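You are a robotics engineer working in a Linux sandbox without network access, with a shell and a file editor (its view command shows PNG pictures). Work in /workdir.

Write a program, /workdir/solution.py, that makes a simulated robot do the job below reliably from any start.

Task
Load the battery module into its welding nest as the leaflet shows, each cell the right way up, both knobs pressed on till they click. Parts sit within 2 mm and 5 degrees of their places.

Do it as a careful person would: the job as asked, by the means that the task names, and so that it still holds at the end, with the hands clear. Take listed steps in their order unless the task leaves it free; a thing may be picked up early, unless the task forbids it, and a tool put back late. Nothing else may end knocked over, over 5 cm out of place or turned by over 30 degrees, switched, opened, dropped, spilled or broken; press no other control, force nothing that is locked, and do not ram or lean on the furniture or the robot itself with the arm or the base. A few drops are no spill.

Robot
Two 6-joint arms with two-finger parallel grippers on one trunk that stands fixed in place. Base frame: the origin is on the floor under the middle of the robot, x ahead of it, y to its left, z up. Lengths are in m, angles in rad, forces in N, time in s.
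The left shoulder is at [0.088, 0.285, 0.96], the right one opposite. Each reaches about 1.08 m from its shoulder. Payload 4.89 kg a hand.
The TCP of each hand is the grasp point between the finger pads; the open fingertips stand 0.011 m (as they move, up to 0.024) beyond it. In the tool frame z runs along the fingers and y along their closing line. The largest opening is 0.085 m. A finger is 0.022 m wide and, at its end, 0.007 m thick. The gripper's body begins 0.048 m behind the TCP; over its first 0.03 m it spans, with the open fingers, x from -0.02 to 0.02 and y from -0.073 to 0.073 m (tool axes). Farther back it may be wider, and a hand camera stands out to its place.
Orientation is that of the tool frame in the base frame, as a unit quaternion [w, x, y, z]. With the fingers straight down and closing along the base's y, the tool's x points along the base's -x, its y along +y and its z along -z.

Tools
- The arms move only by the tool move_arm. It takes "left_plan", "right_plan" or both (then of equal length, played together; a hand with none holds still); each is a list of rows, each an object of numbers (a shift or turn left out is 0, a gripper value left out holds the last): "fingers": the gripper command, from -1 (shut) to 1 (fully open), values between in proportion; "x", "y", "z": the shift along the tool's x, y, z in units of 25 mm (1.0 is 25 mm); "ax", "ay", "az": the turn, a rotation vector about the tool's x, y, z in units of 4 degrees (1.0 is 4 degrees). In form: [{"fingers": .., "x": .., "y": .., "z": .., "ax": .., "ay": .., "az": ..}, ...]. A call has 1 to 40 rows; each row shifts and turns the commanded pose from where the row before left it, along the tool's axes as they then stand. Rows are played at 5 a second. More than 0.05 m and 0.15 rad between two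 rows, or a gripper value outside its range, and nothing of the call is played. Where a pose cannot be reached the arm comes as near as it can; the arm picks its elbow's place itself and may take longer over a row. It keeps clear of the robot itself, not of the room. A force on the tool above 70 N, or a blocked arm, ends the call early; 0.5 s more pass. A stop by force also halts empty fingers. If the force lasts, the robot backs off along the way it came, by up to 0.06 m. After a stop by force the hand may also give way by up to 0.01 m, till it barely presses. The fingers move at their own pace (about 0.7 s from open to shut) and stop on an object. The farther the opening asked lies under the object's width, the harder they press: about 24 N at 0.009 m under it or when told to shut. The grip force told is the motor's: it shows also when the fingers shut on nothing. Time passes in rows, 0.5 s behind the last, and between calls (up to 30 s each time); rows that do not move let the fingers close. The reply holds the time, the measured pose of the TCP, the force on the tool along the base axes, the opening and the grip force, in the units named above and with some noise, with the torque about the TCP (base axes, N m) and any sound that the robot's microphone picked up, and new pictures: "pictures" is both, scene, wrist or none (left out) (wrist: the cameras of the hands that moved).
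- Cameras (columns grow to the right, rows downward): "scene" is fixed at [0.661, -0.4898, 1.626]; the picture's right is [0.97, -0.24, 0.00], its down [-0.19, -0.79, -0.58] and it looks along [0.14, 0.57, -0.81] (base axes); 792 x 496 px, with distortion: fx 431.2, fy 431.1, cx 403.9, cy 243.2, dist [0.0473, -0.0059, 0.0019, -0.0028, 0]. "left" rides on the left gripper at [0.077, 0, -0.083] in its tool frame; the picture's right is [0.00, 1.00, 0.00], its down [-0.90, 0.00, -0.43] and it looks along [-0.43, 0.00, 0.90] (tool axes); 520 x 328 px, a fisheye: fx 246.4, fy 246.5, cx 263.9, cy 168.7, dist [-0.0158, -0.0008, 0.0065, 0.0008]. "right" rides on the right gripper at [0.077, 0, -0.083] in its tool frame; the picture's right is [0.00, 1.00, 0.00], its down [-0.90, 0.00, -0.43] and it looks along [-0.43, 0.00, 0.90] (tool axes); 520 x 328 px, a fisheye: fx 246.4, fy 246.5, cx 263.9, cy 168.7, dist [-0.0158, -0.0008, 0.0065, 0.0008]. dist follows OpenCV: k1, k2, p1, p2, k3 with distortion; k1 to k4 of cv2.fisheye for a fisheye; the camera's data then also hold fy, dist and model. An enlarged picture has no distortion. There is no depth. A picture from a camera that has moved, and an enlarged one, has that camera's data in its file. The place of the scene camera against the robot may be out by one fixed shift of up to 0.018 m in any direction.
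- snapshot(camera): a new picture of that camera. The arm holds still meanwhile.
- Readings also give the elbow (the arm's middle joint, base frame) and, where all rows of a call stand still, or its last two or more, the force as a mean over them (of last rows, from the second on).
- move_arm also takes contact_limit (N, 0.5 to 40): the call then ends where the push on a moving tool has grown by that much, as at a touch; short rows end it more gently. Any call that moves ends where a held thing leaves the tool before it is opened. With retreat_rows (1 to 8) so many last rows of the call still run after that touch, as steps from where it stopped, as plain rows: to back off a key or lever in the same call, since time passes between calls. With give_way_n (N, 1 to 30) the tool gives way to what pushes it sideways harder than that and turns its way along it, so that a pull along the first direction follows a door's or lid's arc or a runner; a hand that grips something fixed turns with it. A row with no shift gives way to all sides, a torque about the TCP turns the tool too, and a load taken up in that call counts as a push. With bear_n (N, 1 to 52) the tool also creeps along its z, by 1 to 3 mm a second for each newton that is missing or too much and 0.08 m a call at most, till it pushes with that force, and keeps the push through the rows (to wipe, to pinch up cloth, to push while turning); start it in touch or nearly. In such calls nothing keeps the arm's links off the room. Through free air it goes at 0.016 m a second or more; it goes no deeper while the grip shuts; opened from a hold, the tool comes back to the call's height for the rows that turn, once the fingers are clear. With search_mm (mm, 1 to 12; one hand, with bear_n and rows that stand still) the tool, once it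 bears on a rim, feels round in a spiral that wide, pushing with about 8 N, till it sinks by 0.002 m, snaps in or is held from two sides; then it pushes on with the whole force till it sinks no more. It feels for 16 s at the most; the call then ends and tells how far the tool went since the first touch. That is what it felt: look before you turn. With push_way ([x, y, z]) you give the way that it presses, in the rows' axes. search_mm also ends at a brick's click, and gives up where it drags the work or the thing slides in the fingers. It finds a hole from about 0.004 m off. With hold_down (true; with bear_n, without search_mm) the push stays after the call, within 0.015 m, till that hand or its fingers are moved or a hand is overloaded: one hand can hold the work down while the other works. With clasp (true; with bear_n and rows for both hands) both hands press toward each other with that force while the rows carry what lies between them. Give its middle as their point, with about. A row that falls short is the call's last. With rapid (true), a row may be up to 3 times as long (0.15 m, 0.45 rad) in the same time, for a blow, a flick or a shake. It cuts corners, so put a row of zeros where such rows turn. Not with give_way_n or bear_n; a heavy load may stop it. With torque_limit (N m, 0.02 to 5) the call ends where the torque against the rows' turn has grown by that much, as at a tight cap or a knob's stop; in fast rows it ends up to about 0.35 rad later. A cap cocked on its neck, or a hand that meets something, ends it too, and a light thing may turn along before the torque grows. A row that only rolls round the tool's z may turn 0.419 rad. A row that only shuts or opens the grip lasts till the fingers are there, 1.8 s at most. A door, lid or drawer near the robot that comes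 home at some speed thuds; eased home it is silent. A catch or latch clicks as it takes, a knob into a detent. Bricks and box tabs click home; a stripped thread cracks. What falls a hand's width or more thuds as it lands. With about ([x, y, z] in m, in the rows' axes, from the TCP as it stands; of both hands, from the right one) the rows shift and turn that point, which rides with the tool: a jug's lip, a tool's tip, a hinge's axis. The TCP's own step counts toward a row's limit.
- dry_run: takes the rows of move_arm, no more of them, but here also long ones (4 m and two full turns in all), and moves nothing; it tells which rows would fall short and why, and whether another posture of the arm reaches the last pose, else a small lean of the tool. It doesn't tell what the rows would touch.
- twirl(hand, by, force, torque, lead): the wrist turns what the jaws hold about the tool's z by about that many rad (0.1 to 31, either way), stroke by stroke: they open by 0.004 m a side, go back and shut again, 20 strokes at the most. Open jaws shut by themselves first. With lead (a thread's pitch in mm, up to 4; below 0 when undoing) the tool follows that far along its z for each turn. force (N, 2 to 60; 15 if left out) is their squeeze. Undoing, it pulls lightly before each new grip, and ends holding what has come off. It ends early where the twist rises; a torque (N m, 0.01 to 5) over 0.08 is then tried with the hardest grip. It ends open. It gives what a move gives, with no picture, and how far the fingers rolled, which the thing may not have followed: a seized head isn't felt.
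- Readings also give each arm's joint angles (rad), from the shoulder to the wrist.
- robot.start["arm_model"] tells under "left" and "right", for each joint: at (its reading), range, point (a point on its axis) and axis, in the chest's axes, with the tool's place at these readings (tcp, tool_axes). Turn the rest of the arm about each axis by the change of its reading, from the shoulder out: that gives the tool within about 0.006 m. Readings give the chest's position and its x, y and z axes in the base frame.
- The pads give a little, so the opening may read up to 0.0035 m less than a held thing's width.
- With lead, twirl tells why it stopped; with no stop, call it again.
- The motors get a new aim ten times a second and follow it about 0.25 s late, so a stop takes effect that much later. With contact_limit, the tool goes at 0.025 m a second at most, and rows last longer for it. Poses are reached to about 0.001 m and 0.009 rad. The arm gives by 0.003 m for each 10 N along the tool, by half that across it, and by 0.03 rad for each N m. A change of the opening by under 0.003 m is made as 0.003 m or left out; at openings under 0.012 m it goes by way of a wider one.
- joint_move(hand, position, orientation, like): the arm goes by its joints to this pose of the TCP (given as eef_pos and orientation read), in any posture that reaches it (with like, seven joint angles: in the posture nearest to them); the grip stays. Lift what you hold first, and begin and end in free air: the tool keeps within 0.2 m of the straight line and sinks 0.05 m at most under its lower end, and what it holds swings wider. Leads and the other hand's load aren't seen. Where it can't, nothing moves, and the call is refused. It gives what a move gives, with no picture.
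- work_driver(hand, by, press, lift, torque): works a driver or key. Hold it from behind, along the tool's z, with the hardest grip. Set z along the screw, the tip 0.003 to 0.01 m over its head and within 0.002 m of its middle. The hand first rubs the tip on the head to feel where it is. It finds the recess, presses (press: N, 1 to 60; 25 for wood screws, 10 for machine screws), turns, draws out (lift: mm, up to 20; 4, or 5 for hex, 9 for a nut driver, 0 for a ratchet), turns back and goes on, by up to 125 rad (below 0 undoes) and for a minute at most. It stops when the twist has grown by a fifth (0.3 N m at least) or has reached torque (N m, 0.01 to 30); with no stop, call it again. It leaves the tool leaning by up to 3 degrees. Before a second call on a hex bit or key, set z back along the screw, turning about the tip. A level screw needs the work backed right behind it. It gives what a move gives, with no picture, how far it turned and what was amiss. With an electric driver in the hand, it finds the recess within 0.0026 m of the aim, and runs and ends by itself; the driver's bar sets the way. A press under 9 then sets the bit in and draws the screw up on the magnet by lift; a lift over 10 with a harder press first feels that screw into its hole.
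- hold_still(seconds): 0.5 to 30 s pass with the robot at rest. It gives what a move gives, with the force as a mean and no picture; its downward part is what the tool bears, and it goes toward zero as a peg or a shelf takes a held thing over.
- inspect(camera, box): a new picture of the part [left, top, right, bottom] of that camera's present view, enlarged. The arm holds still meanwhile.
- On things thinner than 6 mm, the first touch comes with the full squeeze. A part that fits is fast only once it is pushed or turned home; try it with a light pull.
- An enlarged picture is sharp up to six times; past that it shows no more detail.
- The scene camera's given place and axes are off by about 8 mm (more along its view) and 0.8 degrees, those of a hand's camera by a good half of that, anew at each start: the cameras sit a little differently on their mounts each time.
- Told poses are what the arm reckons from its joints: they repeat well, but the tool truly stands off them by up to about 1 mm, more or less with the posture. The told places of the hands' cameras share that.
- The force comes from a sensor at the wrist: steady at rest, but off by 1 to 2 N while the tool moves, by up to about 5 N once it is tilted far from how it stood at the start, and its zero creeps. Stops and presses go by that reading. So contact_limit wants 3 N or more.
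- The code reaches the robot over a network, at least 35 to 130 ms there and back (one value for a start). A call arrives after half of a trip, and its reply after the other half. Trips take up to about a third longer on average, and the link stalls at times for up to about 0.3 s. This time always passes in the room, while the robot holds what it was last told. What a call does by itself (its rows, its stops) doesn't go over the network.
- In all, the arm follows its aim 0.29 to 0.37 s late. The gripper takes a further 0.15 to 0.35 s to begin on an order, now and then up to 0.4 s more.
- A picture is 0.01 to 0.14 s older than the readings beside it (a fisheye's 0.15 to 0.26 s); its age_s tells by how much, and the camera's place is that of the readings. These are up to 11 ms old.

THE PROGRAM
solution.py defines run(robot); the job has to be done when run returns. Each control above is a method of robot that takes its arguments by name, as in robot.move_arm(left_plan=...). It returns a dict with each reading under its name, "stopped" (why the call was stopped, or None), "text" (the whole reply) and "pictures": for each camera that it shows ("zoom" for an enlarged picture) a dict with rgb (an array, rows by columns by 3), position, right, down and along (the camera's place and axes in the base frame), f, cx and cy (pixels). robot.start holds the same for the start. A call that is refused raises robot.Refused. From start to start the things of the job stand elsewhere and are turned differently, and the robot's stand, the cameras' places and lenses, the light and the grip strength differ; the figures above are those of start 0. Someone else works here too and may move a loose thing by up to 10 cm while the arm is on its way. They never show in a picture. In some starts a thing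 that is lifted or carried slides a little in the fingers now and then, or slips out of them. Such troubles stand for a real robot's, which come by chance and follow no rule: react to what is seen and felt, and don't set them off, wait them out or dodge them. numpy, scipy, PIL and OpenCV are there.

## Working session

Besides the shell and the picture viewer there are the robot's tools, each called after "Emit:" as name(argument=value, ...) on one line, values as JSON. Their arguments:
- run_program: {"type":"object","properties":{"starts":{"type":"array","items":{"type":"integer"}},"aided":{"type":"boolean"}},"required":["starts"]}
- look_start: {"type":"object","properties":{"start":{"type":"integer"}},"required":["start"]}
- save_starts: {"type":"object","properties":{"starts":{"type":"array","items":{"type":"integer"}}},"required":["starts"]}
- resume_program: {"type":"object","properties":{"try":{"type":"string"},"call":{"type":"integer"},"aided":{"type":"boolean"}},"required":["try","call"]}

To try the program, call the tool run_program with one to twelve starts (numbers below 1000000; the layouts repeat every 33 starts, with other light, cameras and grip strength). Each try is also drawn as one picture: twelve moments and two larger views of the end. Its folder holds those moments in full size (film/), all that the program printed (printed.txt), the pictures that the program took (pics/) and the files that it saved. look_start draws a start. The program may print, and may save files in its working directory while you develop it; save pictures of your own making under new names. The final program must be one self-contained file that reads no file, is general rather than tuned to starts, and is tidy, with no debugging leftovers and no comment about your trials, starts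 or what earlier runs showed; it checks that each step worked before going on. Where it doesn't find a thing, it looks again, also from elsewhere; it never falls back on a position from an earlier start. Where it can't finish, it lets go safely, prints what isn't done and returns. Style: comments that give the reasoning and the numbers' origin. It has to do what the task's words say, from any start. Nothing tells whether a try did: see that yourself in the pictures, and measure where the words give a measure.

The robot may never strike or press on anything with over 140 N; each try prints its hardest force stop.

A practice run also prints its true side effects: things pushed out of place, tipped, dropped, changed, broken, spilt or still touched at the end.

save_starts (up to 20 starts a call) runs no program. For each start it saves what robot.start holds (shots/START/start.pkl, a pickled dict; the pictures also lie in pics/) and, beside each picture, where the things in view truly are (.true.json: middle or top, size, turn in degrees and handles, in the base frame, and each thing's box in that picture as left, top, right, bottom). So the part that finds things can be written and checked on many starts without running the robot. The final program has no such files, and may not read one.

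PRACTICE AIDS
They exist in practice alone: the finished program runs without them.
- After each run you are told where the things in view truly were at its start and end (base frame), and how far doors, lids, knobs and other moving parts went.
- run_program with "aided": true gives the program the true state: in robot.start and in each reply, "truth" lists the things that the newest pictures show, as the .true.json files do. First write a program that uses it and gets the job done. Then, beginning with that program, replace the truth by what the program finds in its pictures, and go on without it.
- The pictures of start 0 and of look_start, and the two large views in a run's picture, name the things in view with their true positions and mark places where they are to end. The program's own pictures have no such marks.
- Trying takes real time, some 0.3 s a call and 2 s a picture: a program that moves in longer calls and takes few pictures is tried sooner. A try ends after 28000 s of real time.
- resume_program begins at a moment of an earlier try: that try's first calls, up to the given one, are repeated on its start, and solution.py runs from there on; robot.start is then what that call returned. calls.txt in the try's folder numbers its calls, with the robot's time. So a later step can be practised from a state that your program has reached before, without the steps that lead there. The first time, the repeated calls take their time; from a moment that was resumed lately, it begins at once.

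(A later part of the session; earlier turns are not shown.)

```bash
cd /workdir; export OPENBLAS_NUM_THREADS=1; (python3 dev/stock.py 036_start99 036_start100 036_start101 036_start102 036_start103 036_start104 036_start105 036_start106 036_start107 036_start108 036_start109 036_start110 028_start92 028_start93 028_start94 028_start96 028_start97 > /tmp/stockA.txt 2>&1 &) ; (python3 dev/stock.py $(ls runs | grep '^027_start') $(ls runs | grep '^028_start' | head -5) > /tmp/stockB.txt 2>&1 &); cat dev/a_geom.py dev/b_shape.py
```

```text
import contextlib
import functools
import itertools

import cv2
import numpy as np
from scipy.ndimage import binary_opening
from scipy.spatial.transform import Rotation

MM = 0.001
DEG = np.pi / 180
EX, EY, EZ = np.eye(3)


# ----------------------------------------------------------------------------------------------
# Poses are 4 x 4 matrices.
# ----------------------------------------------------------------------------------------------

def pose(p=(0, 0, 0), rotation=None):
    T = np.eye(4)
    T[:3, 3] = p
    if rotation is not None:
        T[:3, :3] = rotation
    return T


def turn(vector):
    return Rotation.from_rotvec(np.array(vector, float)).as_matrix()


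def turn_vector(rotation):
    return Rotation.from_matrix(rotation).as_rotvec()


def shift(x=0.0, y=0.0, z=0.0):
    return pose((x, y, z))


def spin(axis, angle):
    return pose(rotation=turn(np.asarray(axis) * angle))


def inv(T):
    return pose(-T[:3, :3].T @ T[:3, 3], T[:3, :3].T)


def apply(T, points):
    return np.asarray(points, float) @ T[:3, :3].T + T[:3, 3]


def nudge(T, step):
    """T after a small step (shift, turn) in its own axes."""
    return T @ pose(step[:3], turn(step[3:]))


def offset(A, B):
    """The step that nudges A onto B."""
    D = inv(A) @ B
    return np.r_[D[:3, 3], turn_vector(D[:3, :3])]


def unit(v):
    v = np.asarray(v, float)
    return v / np.maximum(np.linalg.norm(v, axis=-1, keepdims=True), 1e-12)


def wrap(angle):
    return (angle + np.pi) % (2 * np.pi) - np.pi


def yaw_of(T):
    return np.arctan2(T[1, 0], T[0, 0])


def tilt_of(T):
    return np.arccos(np.clip(T[2, 2], -1, 1))


def flat(x, y, z, yaw=0.0):
    return pose((x, y, z), turn(EZ * yaw))


def raised(T, height):
    return shift(z=height) @ T


def apart(A, B):
    return np.linalg.norm(A[:3, 3] - B[:3, 3])


def pointing_down(heading, pitch=0.0):
    """Tool orientation whose x (the camera's side) has this heading; pitch lifts the camera's side."""
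    return spin(EZ, heading) @ spin(EX, np.pi) @ spin(EY, pitch)


class Kinematics:
    """Closed-form model of one arm (three parallel joints between a vertical one and a wrist)."""

    def __init__(self, model, chest):
        points, axes = np.array(model["point"]), np.array(model["axis"])
        self.side = np.sign(axes[0, 2])
        self.foot = np.asarray(chest) + np.r_[points[0, :2], points[1, 2]]
        across = axes[1]
        in_plane = lambda v: np.linalg.norm(v - (v @ across) * across)
        self.upper = in_plane(points[3] - points[1])
        self.fore = in_plane(points[4] - points[3])
        self.wrist = abs((points[6] - points[5]) @ axes[5])
        self.hand = abs((np.array(model["tcp"]) - points[5]) @ axes[6])
        self.aside = (points[5] - points[0]) @ across
        self.limits = np.delete(np.array(model["range"]), 2, axis=0) + [0.1, -0.1]
        self.limits[2, 0] = 0.42   # a nearly straight elbow tracks badly; this costs 2 cm of reach
        self.limits[4] = 0.3, np.pi - 0.3   # stay off the wrist's singular postures

    def plane(self, q0):
        a = self.side * q0
        return np.array([np.cos(a), np.sin(a), 0]), np.array([-np.sin(a), np.cos(a), 0])

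    def links(self, q):
        """Elbow, the wrist's three joints, and the tool's pose."""
        u, v = self.plane(q[0])
        elbow = self.foot + self.upper * (np.sin(q[1]) * u + np.cos(q[1]) * EZ)
        first = elbow + self.fore * (np.sin(q[1] + q[2]) * u + np.cos(q[1] + q[2]) * EZ)
        dip = q[1] + q[2] - q[3]
        e = np.cos(dip) * u - np.sin(dip) * EZ
        second = first + self.aside * v
        third = second + self.wrist * e
        z = -(np.cos(dip) * EZ + np.sin(dip) * u) * np.sin(q[4]) + self.side * np.cos(q[4]) * v
        x = -e * np.cos(q[5]) - self.side * np.sin(q[5]) * np.cross(z, e)
        return elbow, first, second, third, pose(third + self.hand * z, np.c_[x, np.cross(z, x), z])

    def forward(self, q):
        return self.links(q)[-1]

    def joints(self, T, slack=0.0):
        """Elbow-up joint angles for a tool pose, or None where it is out of reach."""
        x, z = T[:3, 0], T[:3, 2]
        w = T[:3, 3] - self.hand * z - self.foot
        r = np.hypot(w[0], w[1])
        if r < 0.25:
            return None
        q0 = self.side * (np.arctan2(w[1], w[0]) - np.arcsin(self.aside / r))
        u, v = self.plane(q0)
        q4 = np.arccos(np.clip(self.side * z @ v, -1, 1))
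        dip = np.arctan2(-z @ u, -z[2])
        e = np.cos(dip) * u - np.sin(dip) * EZ
        a, b = (w - self.wrist * e) @ u, (w - self.wrist * e)[2]
        c = (a * a + b * b - self.upper ** 2 - self.fore ** 2) / (2 * self.upper * self.fore)
        if abs(c) > 1:
            return None
        q2 = np.arccos(c)
        q1 = np.arctan2(a, b) - np.arctan2(self.fore * np.sin(q2), self.upper + self.fore * c)
        q5 = self.side * np.arctan2(np.cross(-e, x) @ z, -e @ x)
        q = np.array([q0, q1, q2, q1 + q2 - dip, q4, q5])
        if np.any(q < self.limits[:, 0] - slack) or np.any(q > self.limits[:, 1] + slack):
            return None
        return q


# ----------------------------------------------------------------------------------------------
# Shapes: solids for clearance and occlusion, edges for finding a thing's pose in a picture.
# ----------------------------------------------------------------------------------------------

# How a thing stands out from a grey background, as weights on white-balanced red, green, blue.
PLAIN = (0, 0, 0)   # no rule: any change of colour counts
DARK = (-0.33, -0.34, -0.33)
LIGHT = (0.33, 0.34, 0.33)
GREEN = (-0.7, 1.4, -0.7)
WARM = (0.9, 0, -0.9)
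RED = (1.0, -0.5, -0.5)
BLUE = (-1.2, 0.4, 0.8)


class Solid:
    """A box or an upright cylinder: half sizes about the origin of its pose."""

    def __init__(self, T, half, round_=False):
        self.T, self.half, self.round = T, np.asarray(half, float), round_
        self.radius = np.linalg.norm(self.half)

    def at(self, T):
        return Solid(T @ self.T, self.half, self.round)

    def grown(self, by):
        return Solid(self.T, self.half + by, self.round)

    def local(self, points):
        return (points - self.T[:3, 3]) @ self.T[:3, :3]

    def distance(self, points):
        p = self.local(points)
        d = np.abs(p) - self.half
        if self.round:
            d = np.c_[np.hypot(p[:, 0], p[:, 1]) - self.half[0], d[:, 2]]
        return np.linalg.norm(np.maximum(d, 0), axis=1) + np.minimum(d.max(axis=1), 0)

    def hides(self, eye, points):
        """Which of the sight lines from the eye to the points pass through this solid."""
        o = self.local(eye)
        d = self.local(points) - o
        d[np.abs(d) < 1e-9] = 1e-9
        a, b = (-self.half - o) / d, (self.half - o) / d
        enter, leave = np.minimum(a, b).max(axis=1), np.maximum(a, b).min(axis=1)
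        if self.round:
            dd = (d[:, :2] ** 2).sum(axis=1)
            middle = -(d[:, :2] @ o[:2]) / dd
            square = middle ** 2 - (o[:2] @ o[:2] - self.half[0] ** 2) / dd
            root = np.sqrt(np.maximum(square, 0))
            enter, leave = np.maximum(enter, middle - root), np.minimum(leave, middle + root)
        return np.maximum(enter, 0) < np.minimum(leave, 1) - 1e-9

    def skin(self, spacing):
        """Points on the surface."""
        grid = [np.linspace(-h, h, max(2, int(np.ceil(2 * h / spacing)) + 1)) for h in self.half]
        if self.round:
            a = np.linspace(0, 2 * np.pi, max(8, int(2 * np.pi * self.half[0] / spacing)), endpoint=False)
            p = [(self.half[0] * np.cos(b), self.half[0] * np.sin(b), z) for b in a for z in grid[2]]
            p += [(0, 0, -self.half[2]), (0, 0, self.half[2])]
        else:
            p = np.array(list(itertools.product(*grid)))
            p = p[(np.abs(p) > self.half - 1e-9).any(axis=1)]
        return apply(self.T, p)


def block(x, y, z):
    """A box from its ranges in mm."""
    ranges = np.sort(np.array([x, y, z], float)) * MM
    return Solid(pose(ranges.mean(axis=1)), np.diff(ranges)[:, 0] / 2)


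def drum(x, y, radius, z):
    """An upright cylinder from its middle, radius and range of height in mm."""
    return Solid(shift(x * MM, y * MM, np.mean(z) * MM), np.array([radius, radius, (z[1] - z[0]) / 2]) * MM, True)


def rectangle(x, y, corner=0.0, spacing=3.0):
    """Points (mm) and outward normals along a rectangle's sides, sparing its corners."""
    points, normals = [], []
    for axis, (along, ends) in enumerate(((y, x), (x, y))):
        n = max(2, round((along[1] - along[0] - 2 * corner) / spacing))
        for s in along[0] + corner + (np.arange(n) + 0.5) / n * (along[1] - along[0] - 2 * corner):
            for end, sign in zip(ends, (-1, 1)):
                points.append((end, s) if axis == 0 else (s, end))
                normals.append((sign, 0) if axis == 0 else (0, sign))
    return np.array(points, float), np.array(normals, float)


def line(a, b, n, normal):
    return np.linspace(a, b, n), np.tile(np.array(normal, float), (n, 1))


def circle(x, y, radius, n=20):
    a = (np.arange(n) + 0.5) * 2 * np.pi / n
    normals = np.c_[np.cos(a), np.sin(a)]
    return normals * radius + (x, y), normals


class Shape:
    """What is known of one kind of thing. All sizes are given in mm, in the thing's own axes."""

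    def __init__(self, name):
        self.name, self.solids, self.rods = name, [], []
        self.edges = np.zeros((0, 16))
        self.turns = [np.eye(4)]   # the turns that change nothing about it
        self.pitch = 0.0   # of its row of holes, if it has one
        self.even = False   # all of one colour, so that an edge with its own body behind it is no outline
        self.twin = None   # a turn that leaves the outline as it is, though not the faint edges within

    def edge(self, outline, z, colour, face=1, hole=False, paint=False, crease=True, faint=False):
        """An edge between an upright wall and the top (face 1) or bottom (face -1), or a painted line."""
        points, normals = outline
        n = len(points)
        wall = np.c_[normals, np.zeros(n)] * (-1 if hole else 1)
        kind = 3 if faint else 2 if paint else int(crease)
        rows = np.c_[points * MM, np.full(n, z * MM), np.cross(EZ, wall), wall,
                     np.tile(np.r_[EZ * face, colour, kind], (n, 1))]
        self.edges = np.vstack([self.edges, rows])

    def slab(self, outline, z, colour, crease=True):
        self.edge(outline, z[1], colour, crease=crease)
        self.edge(outline, z[0], colour, face=-1, crease=crease)

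    def rod(self, x, y, radius, z, colour):
        """The two flanks of an upright cylinder, which depend on where it is seen from."""
        self.rods.append((np.array([x, y]) * MM, radius * MM, np.array(z) * MM, colour))

    def include(self, other, height):
        """Takes in another shape that sits this much higher."""
        edges = other.edges.copy()
        edges[:, 2] += height
        self.edges = np.vstack([self.edges, edges])
        self.solids += other.at(shift(z=height))
        self.rods += [(middle, radius, z + height, colour) for middle, radius, z, colour in other.rods]

    def at(self, T):
        return [solid.at(T) for solid in self.solids]

    def middle(self, T):
        return apply(T, self.solids[0].T[:3, 3])

    def skin(self, T, spacing=8 * MM):
        return np.vstack([solid.skin(spacing) for solid in self.at(T)])

    def seen_from(self, eye):
        """Points, tangents, outward normals and colours of the edges that face the eye."""
        point, tangent, wall, face, colour = (self.edges[:, i:i + 3] for i in range(0, 15, 3))
        kind = self.edges[:, 15]
        view = unit(eye - point)
        a, b = (wall * view).sum(axis=1), (face * view).sum(axis=1)
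        outline = np.where(kind == 2, b > 0.1, (a > 0) != (b > 0)) & (kind != 3)
        crease = (kind == 1) & (a > 0.12) & (b > 0.12) | (kind == 3) & (b > 0.12)
        colour = np.where(outline[:, None], colour, 0)
        rows = [np.c_[point, tangent, wall, colour, crease][outline | crease]]
        for middle, radius, z, tint in self.rods:
            d = eye[:2] - middle
            if np.linalg.norm(d) < 1.3 * radius:
                continue
            shortened = np.linalg.norm(d) / np.linalg.norm(np.r_[d, eye[2] - z.mean()])
            heights = np.linspace(z[0], z[1], max(2, round((z[1] - z[0]) * shortened / (1.8 * MM))))
            for sign in (-1, 1):
                angle = np.arctan2(d[1], d[0]) + sign * np.arccos(radius / np.linalg.norm(d))
                out = np.array([np.cos(angle), np.sin(angle), 0])
                rows.append([np.r_[middle + radius * out[:2], h, EZ, out, tint, 0] for h in heights])
        rows = np.vstack(rows)
        return rows[:, 0:3], rows[:, 3:6], rows[:, 6:9], rows[:, 9:12], rows[:, 12] > 0
```

```bash
cd /workdir; cat dev/c_parts.py
```

```text
# ----------------------------------------------------------------------------------------------
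# The things of the job. Sizes (mm) were measured in calibrated close-up pictures. A part's origin
# is the middle of its underside; x runs along the module toward its right end, as the leaflet
# draws it with the marks in front, and z is up as the part is to be built in.
# ----------------------------------------------------------------------------------------------

TABLE = 0.74   # height of the table top
COLUMNS = (-52, -26, 0, 26, 52)
POCKETS = [(x, y) for x in COLUMNS for y in (13, -13)]
POSTS = (-80, 80)
OUTLINE = rectangle((-92, 92), (-28, 28), corner=6)   # shared by the four long parts
EITHER_WAY, ANY_WAY = ([spin(EZ, a * DEG) for a in range(0, 360, step)] for step in (180, 15))
NEST_THICKNESS, POST_HEIGHT = 15 * MM, 107 * MM


def make_nest():
    s = Shape("nest")   # its origin is on top of the base plate
    s.solids = [block((-110, 110), (-48, 48), (-15, 0))]
    for x in COLUMNS:
        s.edge(rectangle((x - 10, x + 10), (-46, -32), 1, 2.2), 0, PLAIN, paint=True)
    for x in POSTS:
        s.solids.append(drum(x, 0, 5, (0, 106)))
        s.rod(x, 0, 5, (12, 103), PLAIN)
        s.edge(circle(x, 0, 5, 16), 104.5, PLAIN, crease=False)
        for y in (-38, 38):
            s.edge(circle(x * 1.25, y, 4.6, 10), 0.3, PLAIN, paint=True)
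    return s


def make_leaflet():
    s = Shape("leaflet")   # an A3 board; its origin is the middle of its lower edge, and z points out of the print
    s.solids = [block((-210, 210), (0, 297), (-3, 0))]
    s.edge(rectangle((20.8, 179.2), (10.8, 80.6), 2, 5), 0, DARK, paint=True)   # the drawing "from above"
    for x in 100 + 0.72 * np.array(COLUMNS):
        s.edge(rectangle((x - 7.4, x + 7.4), (11, 22.7), 1, 2.5), 0, PLAIN, paint=True)
    s.edge(line((-200, 0), (200, 0), 50, (0, -1)), 0, LIGHT, paint=True)
    return s


def make_tray():
    s = Shape("cell tray")
    s.solids = [block((-128, 128), (-50, 50), (0, 18))]
    s.edge(rectangle((-128, 128), (-50, 50), 5, 5), 18, LIGHT, crease=False)
    for x in (-120, 120):
        s.edge(circle(x, 0, 4.6, 10), 18, PLAIN, paint=True)
    return s


def make_rails():
    s = Shape("rails")
    for y in (-45, 45):
        s.solids.append(block((-150, 150), (y - 6, y + 6), (0, 10)))
        s.edge(rectangle((-150, 150), (y - 6, y + 6), 1, 5), 10, LIGHT, crease=False)
    return s


def make_plate():
    s = Shape("insulating plate")
    s.solids = [block((-92, 92), (-28, 28), (0, 4))]
    s.turns = EITHER_WAY
    s.slab(OUTLINE, (0, 4), GREEN, crease=False)
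    for x in POSTS:
        s.edge(circle(x, 0, 5.25, 20), 4, GREEN, hole=True, crease=False)
    return s


def make_lower_frame():
    s = Shape("lower cell frame")
    s.solids = [block((-92, 92), (-28, 28), (0, 19))]
    s.turns = EITHER_WAY
    s.slab(OUTLINE, (0, 20), PLAIN)   # the floor and its own shadow can be darker than it is
    for x, y in POCKETS:
        s.edge(circle(x, y, 10.75, 14), 18.6, LIGHT, hole=True, paint=True)   # below the pocket's chamfer
        s.edge(circle(x, y, 11, 14), 0, PLAIN, face=-1, hole=True, paint=True)
    for x in POSTS:
        s.solids.append(drum(x, 0, 9.5, (0, 58)))
        s.rod(x, 0, 9.5, (36, 56), DARK)
        s.edge(circle(x, 0, 9.5), 58, DARK)
        for z, face in ((58, 1), (0, -1)):
            s.edge(circle(x, 0, 5.45, 14), z, LIGHT, face, hole=True, paint=True)
    return s


def make_upper_frame():
    s = Shape("upper cell frame")
    s.solids = [block((-92, 92), (-28, 28), (0, 12))]
    s.slab(OUTLINE, (0, 12), WARM)
    s.edge(rectangle((-66, 66), (-28, 28), 1), 16, WARM, crease=False)
    for x, y in POCKETS:
        s.edge(circle(x, y, 10.8, 16), 12, WARM, hole=True, crease=False)
    for x in POSTS:
        s.edge(circle(x, 0, 5.2, 14), 12, WARM, hole=True)
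    # Walls 4 mm high part the top into two wide bays for the bridges and a narrow one at the right end.
    s.solids += [block((-66, 66), (25 * side, 28 * side), (11, 16)) for side in (-1, 1)]
    s.solids += [block((x - 1, x + 1), (-28, 28), (11, 16)) for x in (-65, -13, 39, 65)]
    for x, side in itertools.product((-13, 39), (-1, 1)):
        s.edge(line((x + 0.9 * side, -24), (x + 0.9 * side, 24), 16, (side, 0)), 16, PLAIN, faint=True)
    s.twin = spin(EZ, np.pi)
    return s


def make_mask():
    s = Shape("welding mask")   # a 5 mm plate on ten nozzles
    s.solids = [block((-92, 92), (-28, 28), (15, 20)), block((-59, 59), (-20, 20), (0, 15))]
    s.turns = EITHER_WAY
    s.slab(rectangle((-92, 92), (-28, 28), 6, 5), (15, 20), PLAIN)
    for x, y in POCKETS:
        s.edge(circle(x, y, 4, 12), 20, LIGHT, hole=True, paint=True)
        s.edge(circle(x, y, 3.8, 8), 0, LIGHT, face=-1, hole=True, paint=True)
    for x, (z, face) in itertools.product(POSTS, ((20, 1), (15, -1))):
        s.edge(circle(x, 0, 5.3, 14), z, PLAIN, face, hole=True, paint=True)
    return s


def make_bridge():
    s = Shape("bridge bus bar")   # 2 mm sheet, bent to a hollow ridge
    s.solids = [block((-24, 24), (-24, 24), (0, 2)), block((-4, 4), (-24, 24), (0, 12))]
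    s.turns, s.twin = EITHER_WAY, spin(EZ, np.pi / 2)
    for side in (-1, 1):
        s.slab(line((24.2 * side, -23), (24.2 * side, 23), 24, (side, 0)), (0.1, 1.9), WARM, crease=False)
        for end in (-1, 1):
            s.slab(line((5 * side, 24.2 * end), (23 * side, 24.2 * end), 10, (0, end)), (0.1, 1.9), WARM, crease=False)
    top = rectangle((-3.9, 3.9), (-24.2, 24.2), 0.5, 2)
    s.edge(top, 11.9, PLAIN, faint=True)
    s.edge(top, 11.9, PLAIN, crease=False)
    return s


def make_terminal():
    s = Shape("terminal bus bar")
    s.solids = [block((-11, 11), (-24, 24), (0, 2)), block((9.2, 11.2), (-14, 14), (0, 13))]
    s.twin = spin(EZ, np.pi)
    s.slab(rectangle((-11.2, 11.2), (-24.2, 24.2), 1, 2), (0.1, 1.9), WARM, crease=False)
    top = rectangle((9.3, 11.1), (-14, 14), 0.2, 2)
    s.edge(top, 12.9, PLAIN, faint=True)
    s.edge(top, 12.9, PLAIN, crease=False)
    for y in (-13.1, 13.1):
        s.rod(10.2, y, 1, (3.5, 12), PLAIN)
    return s


def make_cell():
    s = Shape("battery cell")   # z points to the red end
    s.solids = [drum(0, 0, 10.5, (0, 70))]
    s.turns = ANY_WAY
    s.rod(0, 0, 10.5, (1, 57), BLUE)
    s.rod(0, 0, 10.5, (61, 69), RED)
    s.edge(circle(0, 0, 10.5, 48), 69.4, RED, crease=False)
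    s.edge(circle(0, 0, 4.55, 20), 70, RED, hole=True, paint=True)
    s.edge(circle(0, 0, 10.5, 48), 0.3, BLUE, face=-1, crease=False)
    s.edge(circle(0, 0, 9, 32), 0, BLUE, face=-1, hole=True, paint=True)
    return s


def make_knob():
    s = Shape("knob")   # its bore opens downward
    s.solids = [drum(0, 0, 11, (0, 20)), drum(0, 0, 8.5, (20, 22.5))]
    s.turns = ANY_WAY
    s.rod(0, 0, 10.9, (1, 19), DARK)
    s.edge(circle(0, 0, 10.9, 48), 0.3, DARK, face=-1, crease=False)
    s.edge(circle(0, 0, 10.9, 48), 19.9, DARK, crease=False)
    s.edge(circle(0, 0, 8.5, 36), 22.5, DARK, crease=False)
    return s


NEST, LEAFLET, TRAY, RAILS = make_nest(), make_leaflet(), make_tray(), make_rails()
PLATE, LOWER, UPPER, MASK = make_plate(), make_lower_frame(), make_upper_frame(), make_mask()
BRIDGE, TERMINAL, CELL, KNOB = make_bridge(), make_terminal(), make_cell(), make_knob()
LONG_PARTS, BARS = (PLATE, LOWER, UPPER, MASK), (BRIDGE, TERMINAL)
LOWER.pitch = UPPER.pitch = MASK.pitch = 26 * MM
BRIDGE.even = TERMINAL.even = KNOB.even = True


def tipped(shape, degrees):
    """The pose of a thing that is tipped about its y, or a long one about its x: on the ground, its middle over the origin."""
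    T = spin(EX if shape in LONG_PARTS else EY, degrees * DEG) @ inv(shape.solids[0].T)
    return raised(T, -shape.skin(T, 1)[:, 2].min())


def toppled(shape, T):
    """Where a thing that is let go at T comes to rest: a tilted bar falls upright, about its lowest edge.

    By their centres of mass a bridge does so from up to 82 degrees, the terminal from between -79 and 74."""
    if shape not in BARS or tilt_of(T) > 80 * DEG:
        return T
    pivot = min(shape.skin(T, 1), key=lambda point: point[2])
    return pose(pivot, turn(unit(np.cross(T[:3, 2], EZ)) * tilt_of(T))) @ pose(-pivot) @ T


KNOB.twin = tipped(KNOB, 180)
# The tilts at which the small things can come to rest after a fall: upright, on a side or the tab, or on their backs.
RESTS = {CELL: (0, 90, 180), KNOB: (0, 90, 180), TERMINAL: (0, 90, -152), BRIDGE: (0, 153, 180)}


class Place:
    """Where a part belongs, in the nest's axes. It meets its guide (post, pocket, bay) entry above its seat."""

    def __init__(self, name, shape, x, y, z, entry, gaps=(0,), turned=np.eye(4)):
        self.name, self.shape, self.T = name, shape, shift(x * MM, y * MM, z * MM) @ turned
        self.entry = entry * MM
        self.gaps = np.array(gaps) * MM   # where the fingers have no room, it is let go that high in its guide
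        self.thing = None   # the thing that sits there


def places(plus):
    """The leaflet's steps in order; plus tells which columns the nest marks with +."""
    cells = [Place(f"cell {i + 1} of the {row} row", CELL, x, y, 4, 20, (0, 14), tipped(CELL, 0 if plus[i] else 180))
             for row, y in (("back", 13), ("front", -13)) for i, x in enumerate(COLUMNS)]
    return [Place("insulating plate", PLATE, 0, 0, 0, 107, (0, 2, 3.5)),
            Place("lower cell frame", LOWER, 0, 0, 4, 103), *cells,
            Place("upper cell frame", UPPER, 0, 0, 62, 45),
            Place("terminal bus bar", TERMINAL, 52, 0, 74, 4, (1.5, 2.5)),
            Place("left bridge bus bar", BRIDGE, -39, 0, 74, 4, (1.5, 2.5)),
            Place("middle bridge bus bar", BRIDGE, 13, 0, 74, 4, (1.5, 2.5)),
            Place("welding mask", MASK, 0, 0, 76, 16),
            Place("left knob", KNOB, -80, 0, 96, 11),
            Place("right knob", KNOB, 80, 0, 96, 11)]


# The gripper, in the tool's axes.

def fingertip(opening):
    """How far the fingertips stand beyond the TCP: they ride on 57 mm links (found by touching the table)."""
    return np.sqrt((57 * MM) ** 2 - (opening / 2 - 5.5 * MM) ** 2) - 32.7 * MM


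def strut(a, b, width, thickness):
    """A link from a to b (y, z in mm), this wide along x."""
    a, b = np.r_[0, a] * MM, np.r_[0, b] * MM
    z = unit(b - a)
    return Solid(pose((a + b) / 2, np.c_[EX, np.cross(z, EX), z]),
                 (width / 2 * MM, thickness / 2 * MM, np.linalg.norm(b - a) / 2 + 6 * MM))


def finger_solids(opening):
    y, tip = opening / 2 / MM, fingertip(opening) / MM
    solids = []
    for side in (-1, 1):
        pad = (side * y, side * (y + 7))
        solids += [block((-11, 11), pad, (tip - 38, tip - 3)), block((-8, 8), pad, (tip - 3, tip)),
                   block((-7.5, 7.5), (side * (y + 7), side * (y + 13)), (tip - 42, tip - 5))]
    return solids


def linkage_solids(opening):
    y, tip = opening / 2 / MM, fingertip(opening) / MM
    solids = []
    for side in (-1, 1):
        solids += [strut((side * (y + 7), tip - 48), (side * (y + 25), tip - 53), 28, 20),
                   strut((side * (y + 7), tip - 48), (side * 13, -81), 39, 13),
                   strut((side * (y + 25), tip - 53), (side * (58 + y / 6), -82), 28, 16)]
    return solids


PALM = [block((-20, 20), (-42, 42), (-90, -48))]
HOUSINGS = [drum(0, 0, 43, (-200, -86)), block((-56, -25), (-20, 20), (-132, -88)),   # base, and the box on its back
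            block((58, 104), (-18, 18), (-118, -76)), block((30, 90), (-12, 12), (-150, -100))]   # camera, bracket
PADS_AXES = pose(rotation=np.c_[EZ, EX, EY])


def make_pads(opening):
    """Edges of the two pads, in axes whose z is the closing line: far side, tip, and the rubber's front seam."""
    s = Shape("pads")
    y, tip = opening / 2 / MM, fingertip(opening) / MM
    for side in (-1, 1):
        s.edge(line((tip - 35, -11), (tip - 7, -11), 24, (0, -1)), side * y, DARK, face=-side, crease=False)
        s.edge(line((tip, -5), (tip, 4), 16, (1, 0)), side * y, DARK, face=-side, crease=False)
        s.edge(line((tip - 35, 11), (tip - 7, 11), 24, (0, 1)), side * (y + 1.5), DARK, face=-side, paint=True)
    return s
```

```bash
cd /workdir; cat dev/d_vision.py
```

```text
# ----------------------------------------------------------------------------------------------
# Pictures, and fitting a shape's edges to them.
# ----------------------------------------------------------------------------------------------

def ramp(value, low, high):
    return np.clip((value - low) / (high - low), 0, 1)


class Picture:
    """An enlarged picture (it has no distortion), white-balanced so that the table reads about 1."""

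    def __init__(self, data, tool, mount, screens=(), white=None):
        self.tool, self.mount, self.screens = tool, mount, list(screens)
        self.focal, self.centre = float(data["f"]), np.array([data["cx"], data["cy"]], float)
        rgb = np.asarray(data["rgb"], np.float32)
        self.size = np.array(rgb.shape[1::-1])
        if white is None:
            # The table is the largest pale area in a wide view; its median colour serves as white.
            some = rgb[::4, ::4].reshape(-1, 3)
            pale = some[some.min(axis=1) > 0.62 * some.max(axis=1)]
            pale = pale if len(pale) > 200 else some
            bright = pale.sum(axis=1)
            white = np.median(pale[bright > 0.62 * np.percentile(bright, 92)], axis=0)
        self.white = white
        self.image = cv2.GaussianBlur(rgb / np.maximum(white, 1), (0, 0), 0.9)

    @property
    def T(self):
        return self.tool @ self.mount

    @property
    def eye(self):
        return self.T[:3, 3]

    def project(self, X):
        """Pixels of points given in the camera's axes."""
        return X[..., :2] / np.maximum(X[..., 2:], 1e-3) * self.focal + self.centre

    def pixels(self, points):
        return self.project(apply(inv(self.T), points))

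    def sample(self, pixels):
        grid = np.asarray(pixels, np.float32)
        return cv2.remap(self.image, grid[..., 0], grid[..., 1], cv2.INTER_LINEAR, borderMode=cv2.BORDER_REPLICATE)

    def colours(self, points):
        return self.sample(self.pixels(points)[None])[0]

    def visible(self, points, solids=()):
        u = self.pixels(points)
        seen = (u > 3).all(axis=1) & (u < self.size - 4).all(axis=1)
        if seen.any():
            eye, middle = self.eye, points.mean(axis=0)
            solids = self.screens + list(solids)
            spread = np.linalg.norm(points - middle, axis=1).max()
            centres = np.reshape([solid.T[:3, 3] for solid in solids], (-1, 3))
            for solid, aside in zip(solids, np.linalg.norm(np.cross(centres - eye, unit(middle - eye)), axis=1)):
                if aside < solid.radius + spread:
                    seen &= ~solid.hides(eye, points)
        return seen

    def free(self, solids, level):
        """Mask of the pixels that see down to this height past the hand and the given solids."""
        mask = np.ones(self.image.shape[:2], np.uint8)
        for solid in self.screens + list(solids):
            points = solid.skin(0.01)
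            X = apply(inv(self.T), points[points[:, 2] > level - 2 * MM])
            X = X[X[:, 2] > 0.01]
            if len(X) > 2:
                cv2.fillConvexPoly(mask, cv2.convexHull(self.project(X).astype(np.int32)), 0)
        return mask.astype(np.float32)


class Matches:
    """For each visible edge point of a shape, the nearest fitting edge in one picture."""

    def __init__(self, picture, shape, T, reach, screens=(), creases=True):
        self.picture = picture
        point, tangent, outward, colour, crease = shape.seen_from(apply(inv(T), picture.eye))
        own = [solid.grown(-0.45 * MM) for solid in shape.at(T)]
        shows = np.ones(len(point), bool)
        for solid in own * shape.even:
            shows &= crease | ~solid.hides(picture.eye, 2 * apply(T, point) - picture.eye)
        keep = shows & picture.visible(apply(T, point), own + list(screens)) & (creases | ~crease)
        self.point, tangent, outward, colour = point[keep], tangent[keep], outward[keep], colour[keep]
        self.crease, self.count, self.share = crease[keep], int(keep.sum()), keep.sum() / shows.sum()
        if not self.count:
            return
        C = inv(picture.T) @ T
        X = apply(C, self.point)
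        u = picture.project(X)
        along = unit(picture.project(apply(C, self.point + 1e-4 * tangent)) - u)
        self.normal = np.c_[along[:, 1], -along[:, 0]]
        out = picture.project(apply(C, self.point + 1e-4 * outward)) - u
        self.normal *= np.where((self.normal * out).sum(axis=1) < 0, -1, 1)[:, None]
        self.pixel = X[:, 2] / picture.focal

        span = np.maximum(reach / self.pixel, 2.0)
        steps = np.arange(-np.ceil(span.max()) - 2, np.ceil(span.max()) + 3)
        line = u[:, None] + steps[None, :, None] * self.normal[:, None]
        profile = sum(picture.sample(line + side * along[:, None]) for side in (-1.5, 0, 1.5)) / 3
        change, steps = profile[:, :-2] - profile[:, 2:], steps[1:-1]
        strength = np.where(colour.any(axis=1)[:, None], (change * colour[:, None]).sum(axis=2),
                            np.linalg.norm(change, axis=2) * 0.58)
        # A change is judged against the brightness there, so that edges on black parts count too.
        floor = 0.008 + 0.028 * profile[:, 1:-1].mean(axis=2)
        peak = np.zeros(strength.shape, bool)
        peak[:, 1:-1] = (strength[:, 1:-1] >= strength[:, :-2]) & (strength[:, 1:-1] > strength[:, 2:])
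        peak &= (strength > floor) & (np.abs(steps) <= span[:, None])
        merit = np.where(peak, strength * np.exp(-(steps / span[:, None]) ** 2), 0)
        i, best = np.arange(self.count), np.clip(merit.argmax(axis=1), 1, len(steps) - 2)
        a, b, c = strength[i, best - 1], strength[i, best], strength[i, best + 1]
        where = steps[best] + np.clip(0.5 * (a - c) / np.minimum(a - 2 * b + c, -1e-9), -1, 1)
        self.found = merit.max(axis=1) > 0
        self.quality = self.found * np.clip(b / (3 * floor[i, best]), 0, 1)
        self.target = u + where[:, None] * self.normal

    def miss(self, T):
        """How far each edge lies from its match, as a length at the thing's distance."""
        u = self.picture.project(apply(inv(self.picture.T) @ T, self.point))
        return ((u - self.target) * self.normal).sum(axis=1) * self.pixel

    def slopes(self, T):
        """Change of the misses with a nudge of the thing, and with a nudge of the camera."""
        C, picture = inv(self.picture.T) @ T, self.picture
        X = apply(C, self.point)
        u = picture.project(X)
        g = np.stack([((picture.project(X + 1e-5 * e) - u) * self.normal).sum(axis=1) for e in np.eye(3)], axis=1)
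        g *= self.pixel[:, None] / 1e-5
        own = g @ C[:3, :3]
        return np.c_[own, np.cross(self.point, own)], -np.c_[g, np.cross(X, g)]

    def weights(self, miss, reach):
        # Neighbouring points err alike, so each counts as if it were good to 0.5 mm or a pixel.
        return self.quality / (1 + (miss / (0.3 * reach)) ** 2) ** 2 / (0.5 * MM + self.pixel) ** 2


def doubt(place, height, tilt, yaw, up=EZ):
    """How far a pose may be off (mm, mm, degrees, degrees), in the order of a nudge; up is in the thing's axes."""
    share = np.square(up)
    return np.r_[(place + (height - place) * share) * MM, (tilt + (yaw - tilt) * share) * DEG]


class Fit:
    """The pose that lays a shape's edges on those in the pictures, sought from a guess."""

    REACHES = np.array([12, 8, 5.5, 4, 2.8, 2, 1.4, 1, 0.7, 0.7]) * MM

    def __init__(self, shape, guess, pictures, spread, reach=4 * MM, screens=(), start=None):
        self.shape, self.T = shape, guess if start is None else start
        self.score = self.merit = self.detail = self.count = 0
        self.error = np.full(6, np.inf)   # DEV
        prior = np.diag(1 / spread ** 2)
        for r in self.REACHES[self.REACHES <= reach * 1.01]:
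            sets = [Matches(p, shape, self.T, r, screens, r < 3 * MM) for p in pictures]
            sets = [m for m in sets if m.count]
            if not sets:
                return
            for _ in range(3):
                H, g = prior.copy(), prior @ offset(guess, self.T)
                for m in sets:
                    miss, J = m.miss(self.T), m.slopes(self.T)[0]
                    w = m.weights(miss, r)
                    H += J.T @ (J * w[:, None])
                    g += J.T @ (w * miss)
                self.T = nudge(self.T, -np.linalg.solve(H, g))
        # The score is the share of the visible outline that has a matching edge right on it.
        hits = np.concatenate([m.found & (np.abs(m.miss(self.T)) < 0.3 * MM + 0.5 * m.pixel) for m in sets])
        outline = ~np.concatenate([m.crease for m in sets])
        self.sets, self.count = sets, outline.sum()
        self.score = hits[outline].mean() if self.count else 0.0
        self.detail = hits.mean()   # with the faint edges within, which show only in some light
        self.merit = self.score * np.sqrt(max(m.share for m in sets))   # a thing that is mostly hidden proves less
        self.error = np.sqrt(np.diag(np.linalg.inv(H)))   # DEV


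def search(shape, guess, pictures, spread, reach, screens=(), tries=12):
    """The best fit from the guess and, unless that is convincing, from starts scattered about it."""
    middle = pose(shape.solids[0].T[:3, 3])
    steps = np.random.default_rng(0).uniform(-1.4, 1.4, (tries, 6)) * spread
    best = Fit(shape, guess, pictures, spread, reach, screens)
    for step in steps:
        if best.score > 0.8 or not best.count:
            break
        fit = Fit(shape, guess, pictures, spread, reach, screens, nudge(guess @ middle, step) @ inv(middle))
        best = max(best, fit, key=lambda f: f.merit)
    # A row of like holes also fits, though less well, a hole or two along.
    for x in (shape.pitch, -shape.pitch):
        while x and best.score < 0.85:
            fit = Fit(shape, best.T @ shift(x), pictures, spread, reach, screens)
            if fit.merit <= best.merit:
                break
            best = fit
    return best


def adjust_mount(mount, nominal, sightings):
    """The camera's mount that best explains several sightings (shape, pose, spread, pictures) together."""
    poses = [T for _, T, _, _ in sightings]
    for reach in np.repeat(Fit.REACHES[4:], 2):
        # A hand's camera sits within about 0.45 degrees of its nominal aim.
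        H = np.diag(1 / np.concatenate([doubt(10, 10, 0.45, 0.45)] + [spread for _, _, spread, _ in sightings]) ** 2)
        g = H @ np.concatenate([offset(nominal, mount)] + [offset(s[1], T) for s, T in zip(sightings, poses)])
        for i, ((shape, _, _, pictures), T) in enumerate(zip(sightings, poses)):
            for picture in pictures:
                picture.mount = mount
                m = Matches(picture, shape, T, reach)
                if m.count:
                    miss, J = m.miss(T), np.zeros((m.count, len(g)))
                    J[:, 6 * i + 6:6 * i + 12], J[:, :6] = m.slopes(T)
                    w = m.weights(miss, reach)
                    H += J.T @ (J * w[:, None])
                    g += J.T @ (w * miss)
        steps = -np.linalg.solve(H, g).reshape(-1, 6)
        mount, poses = nudge(mount, steps[0]), [nudge(T, step) for T, step in zip(poses, steps[1:])]
    return mount, poses
```

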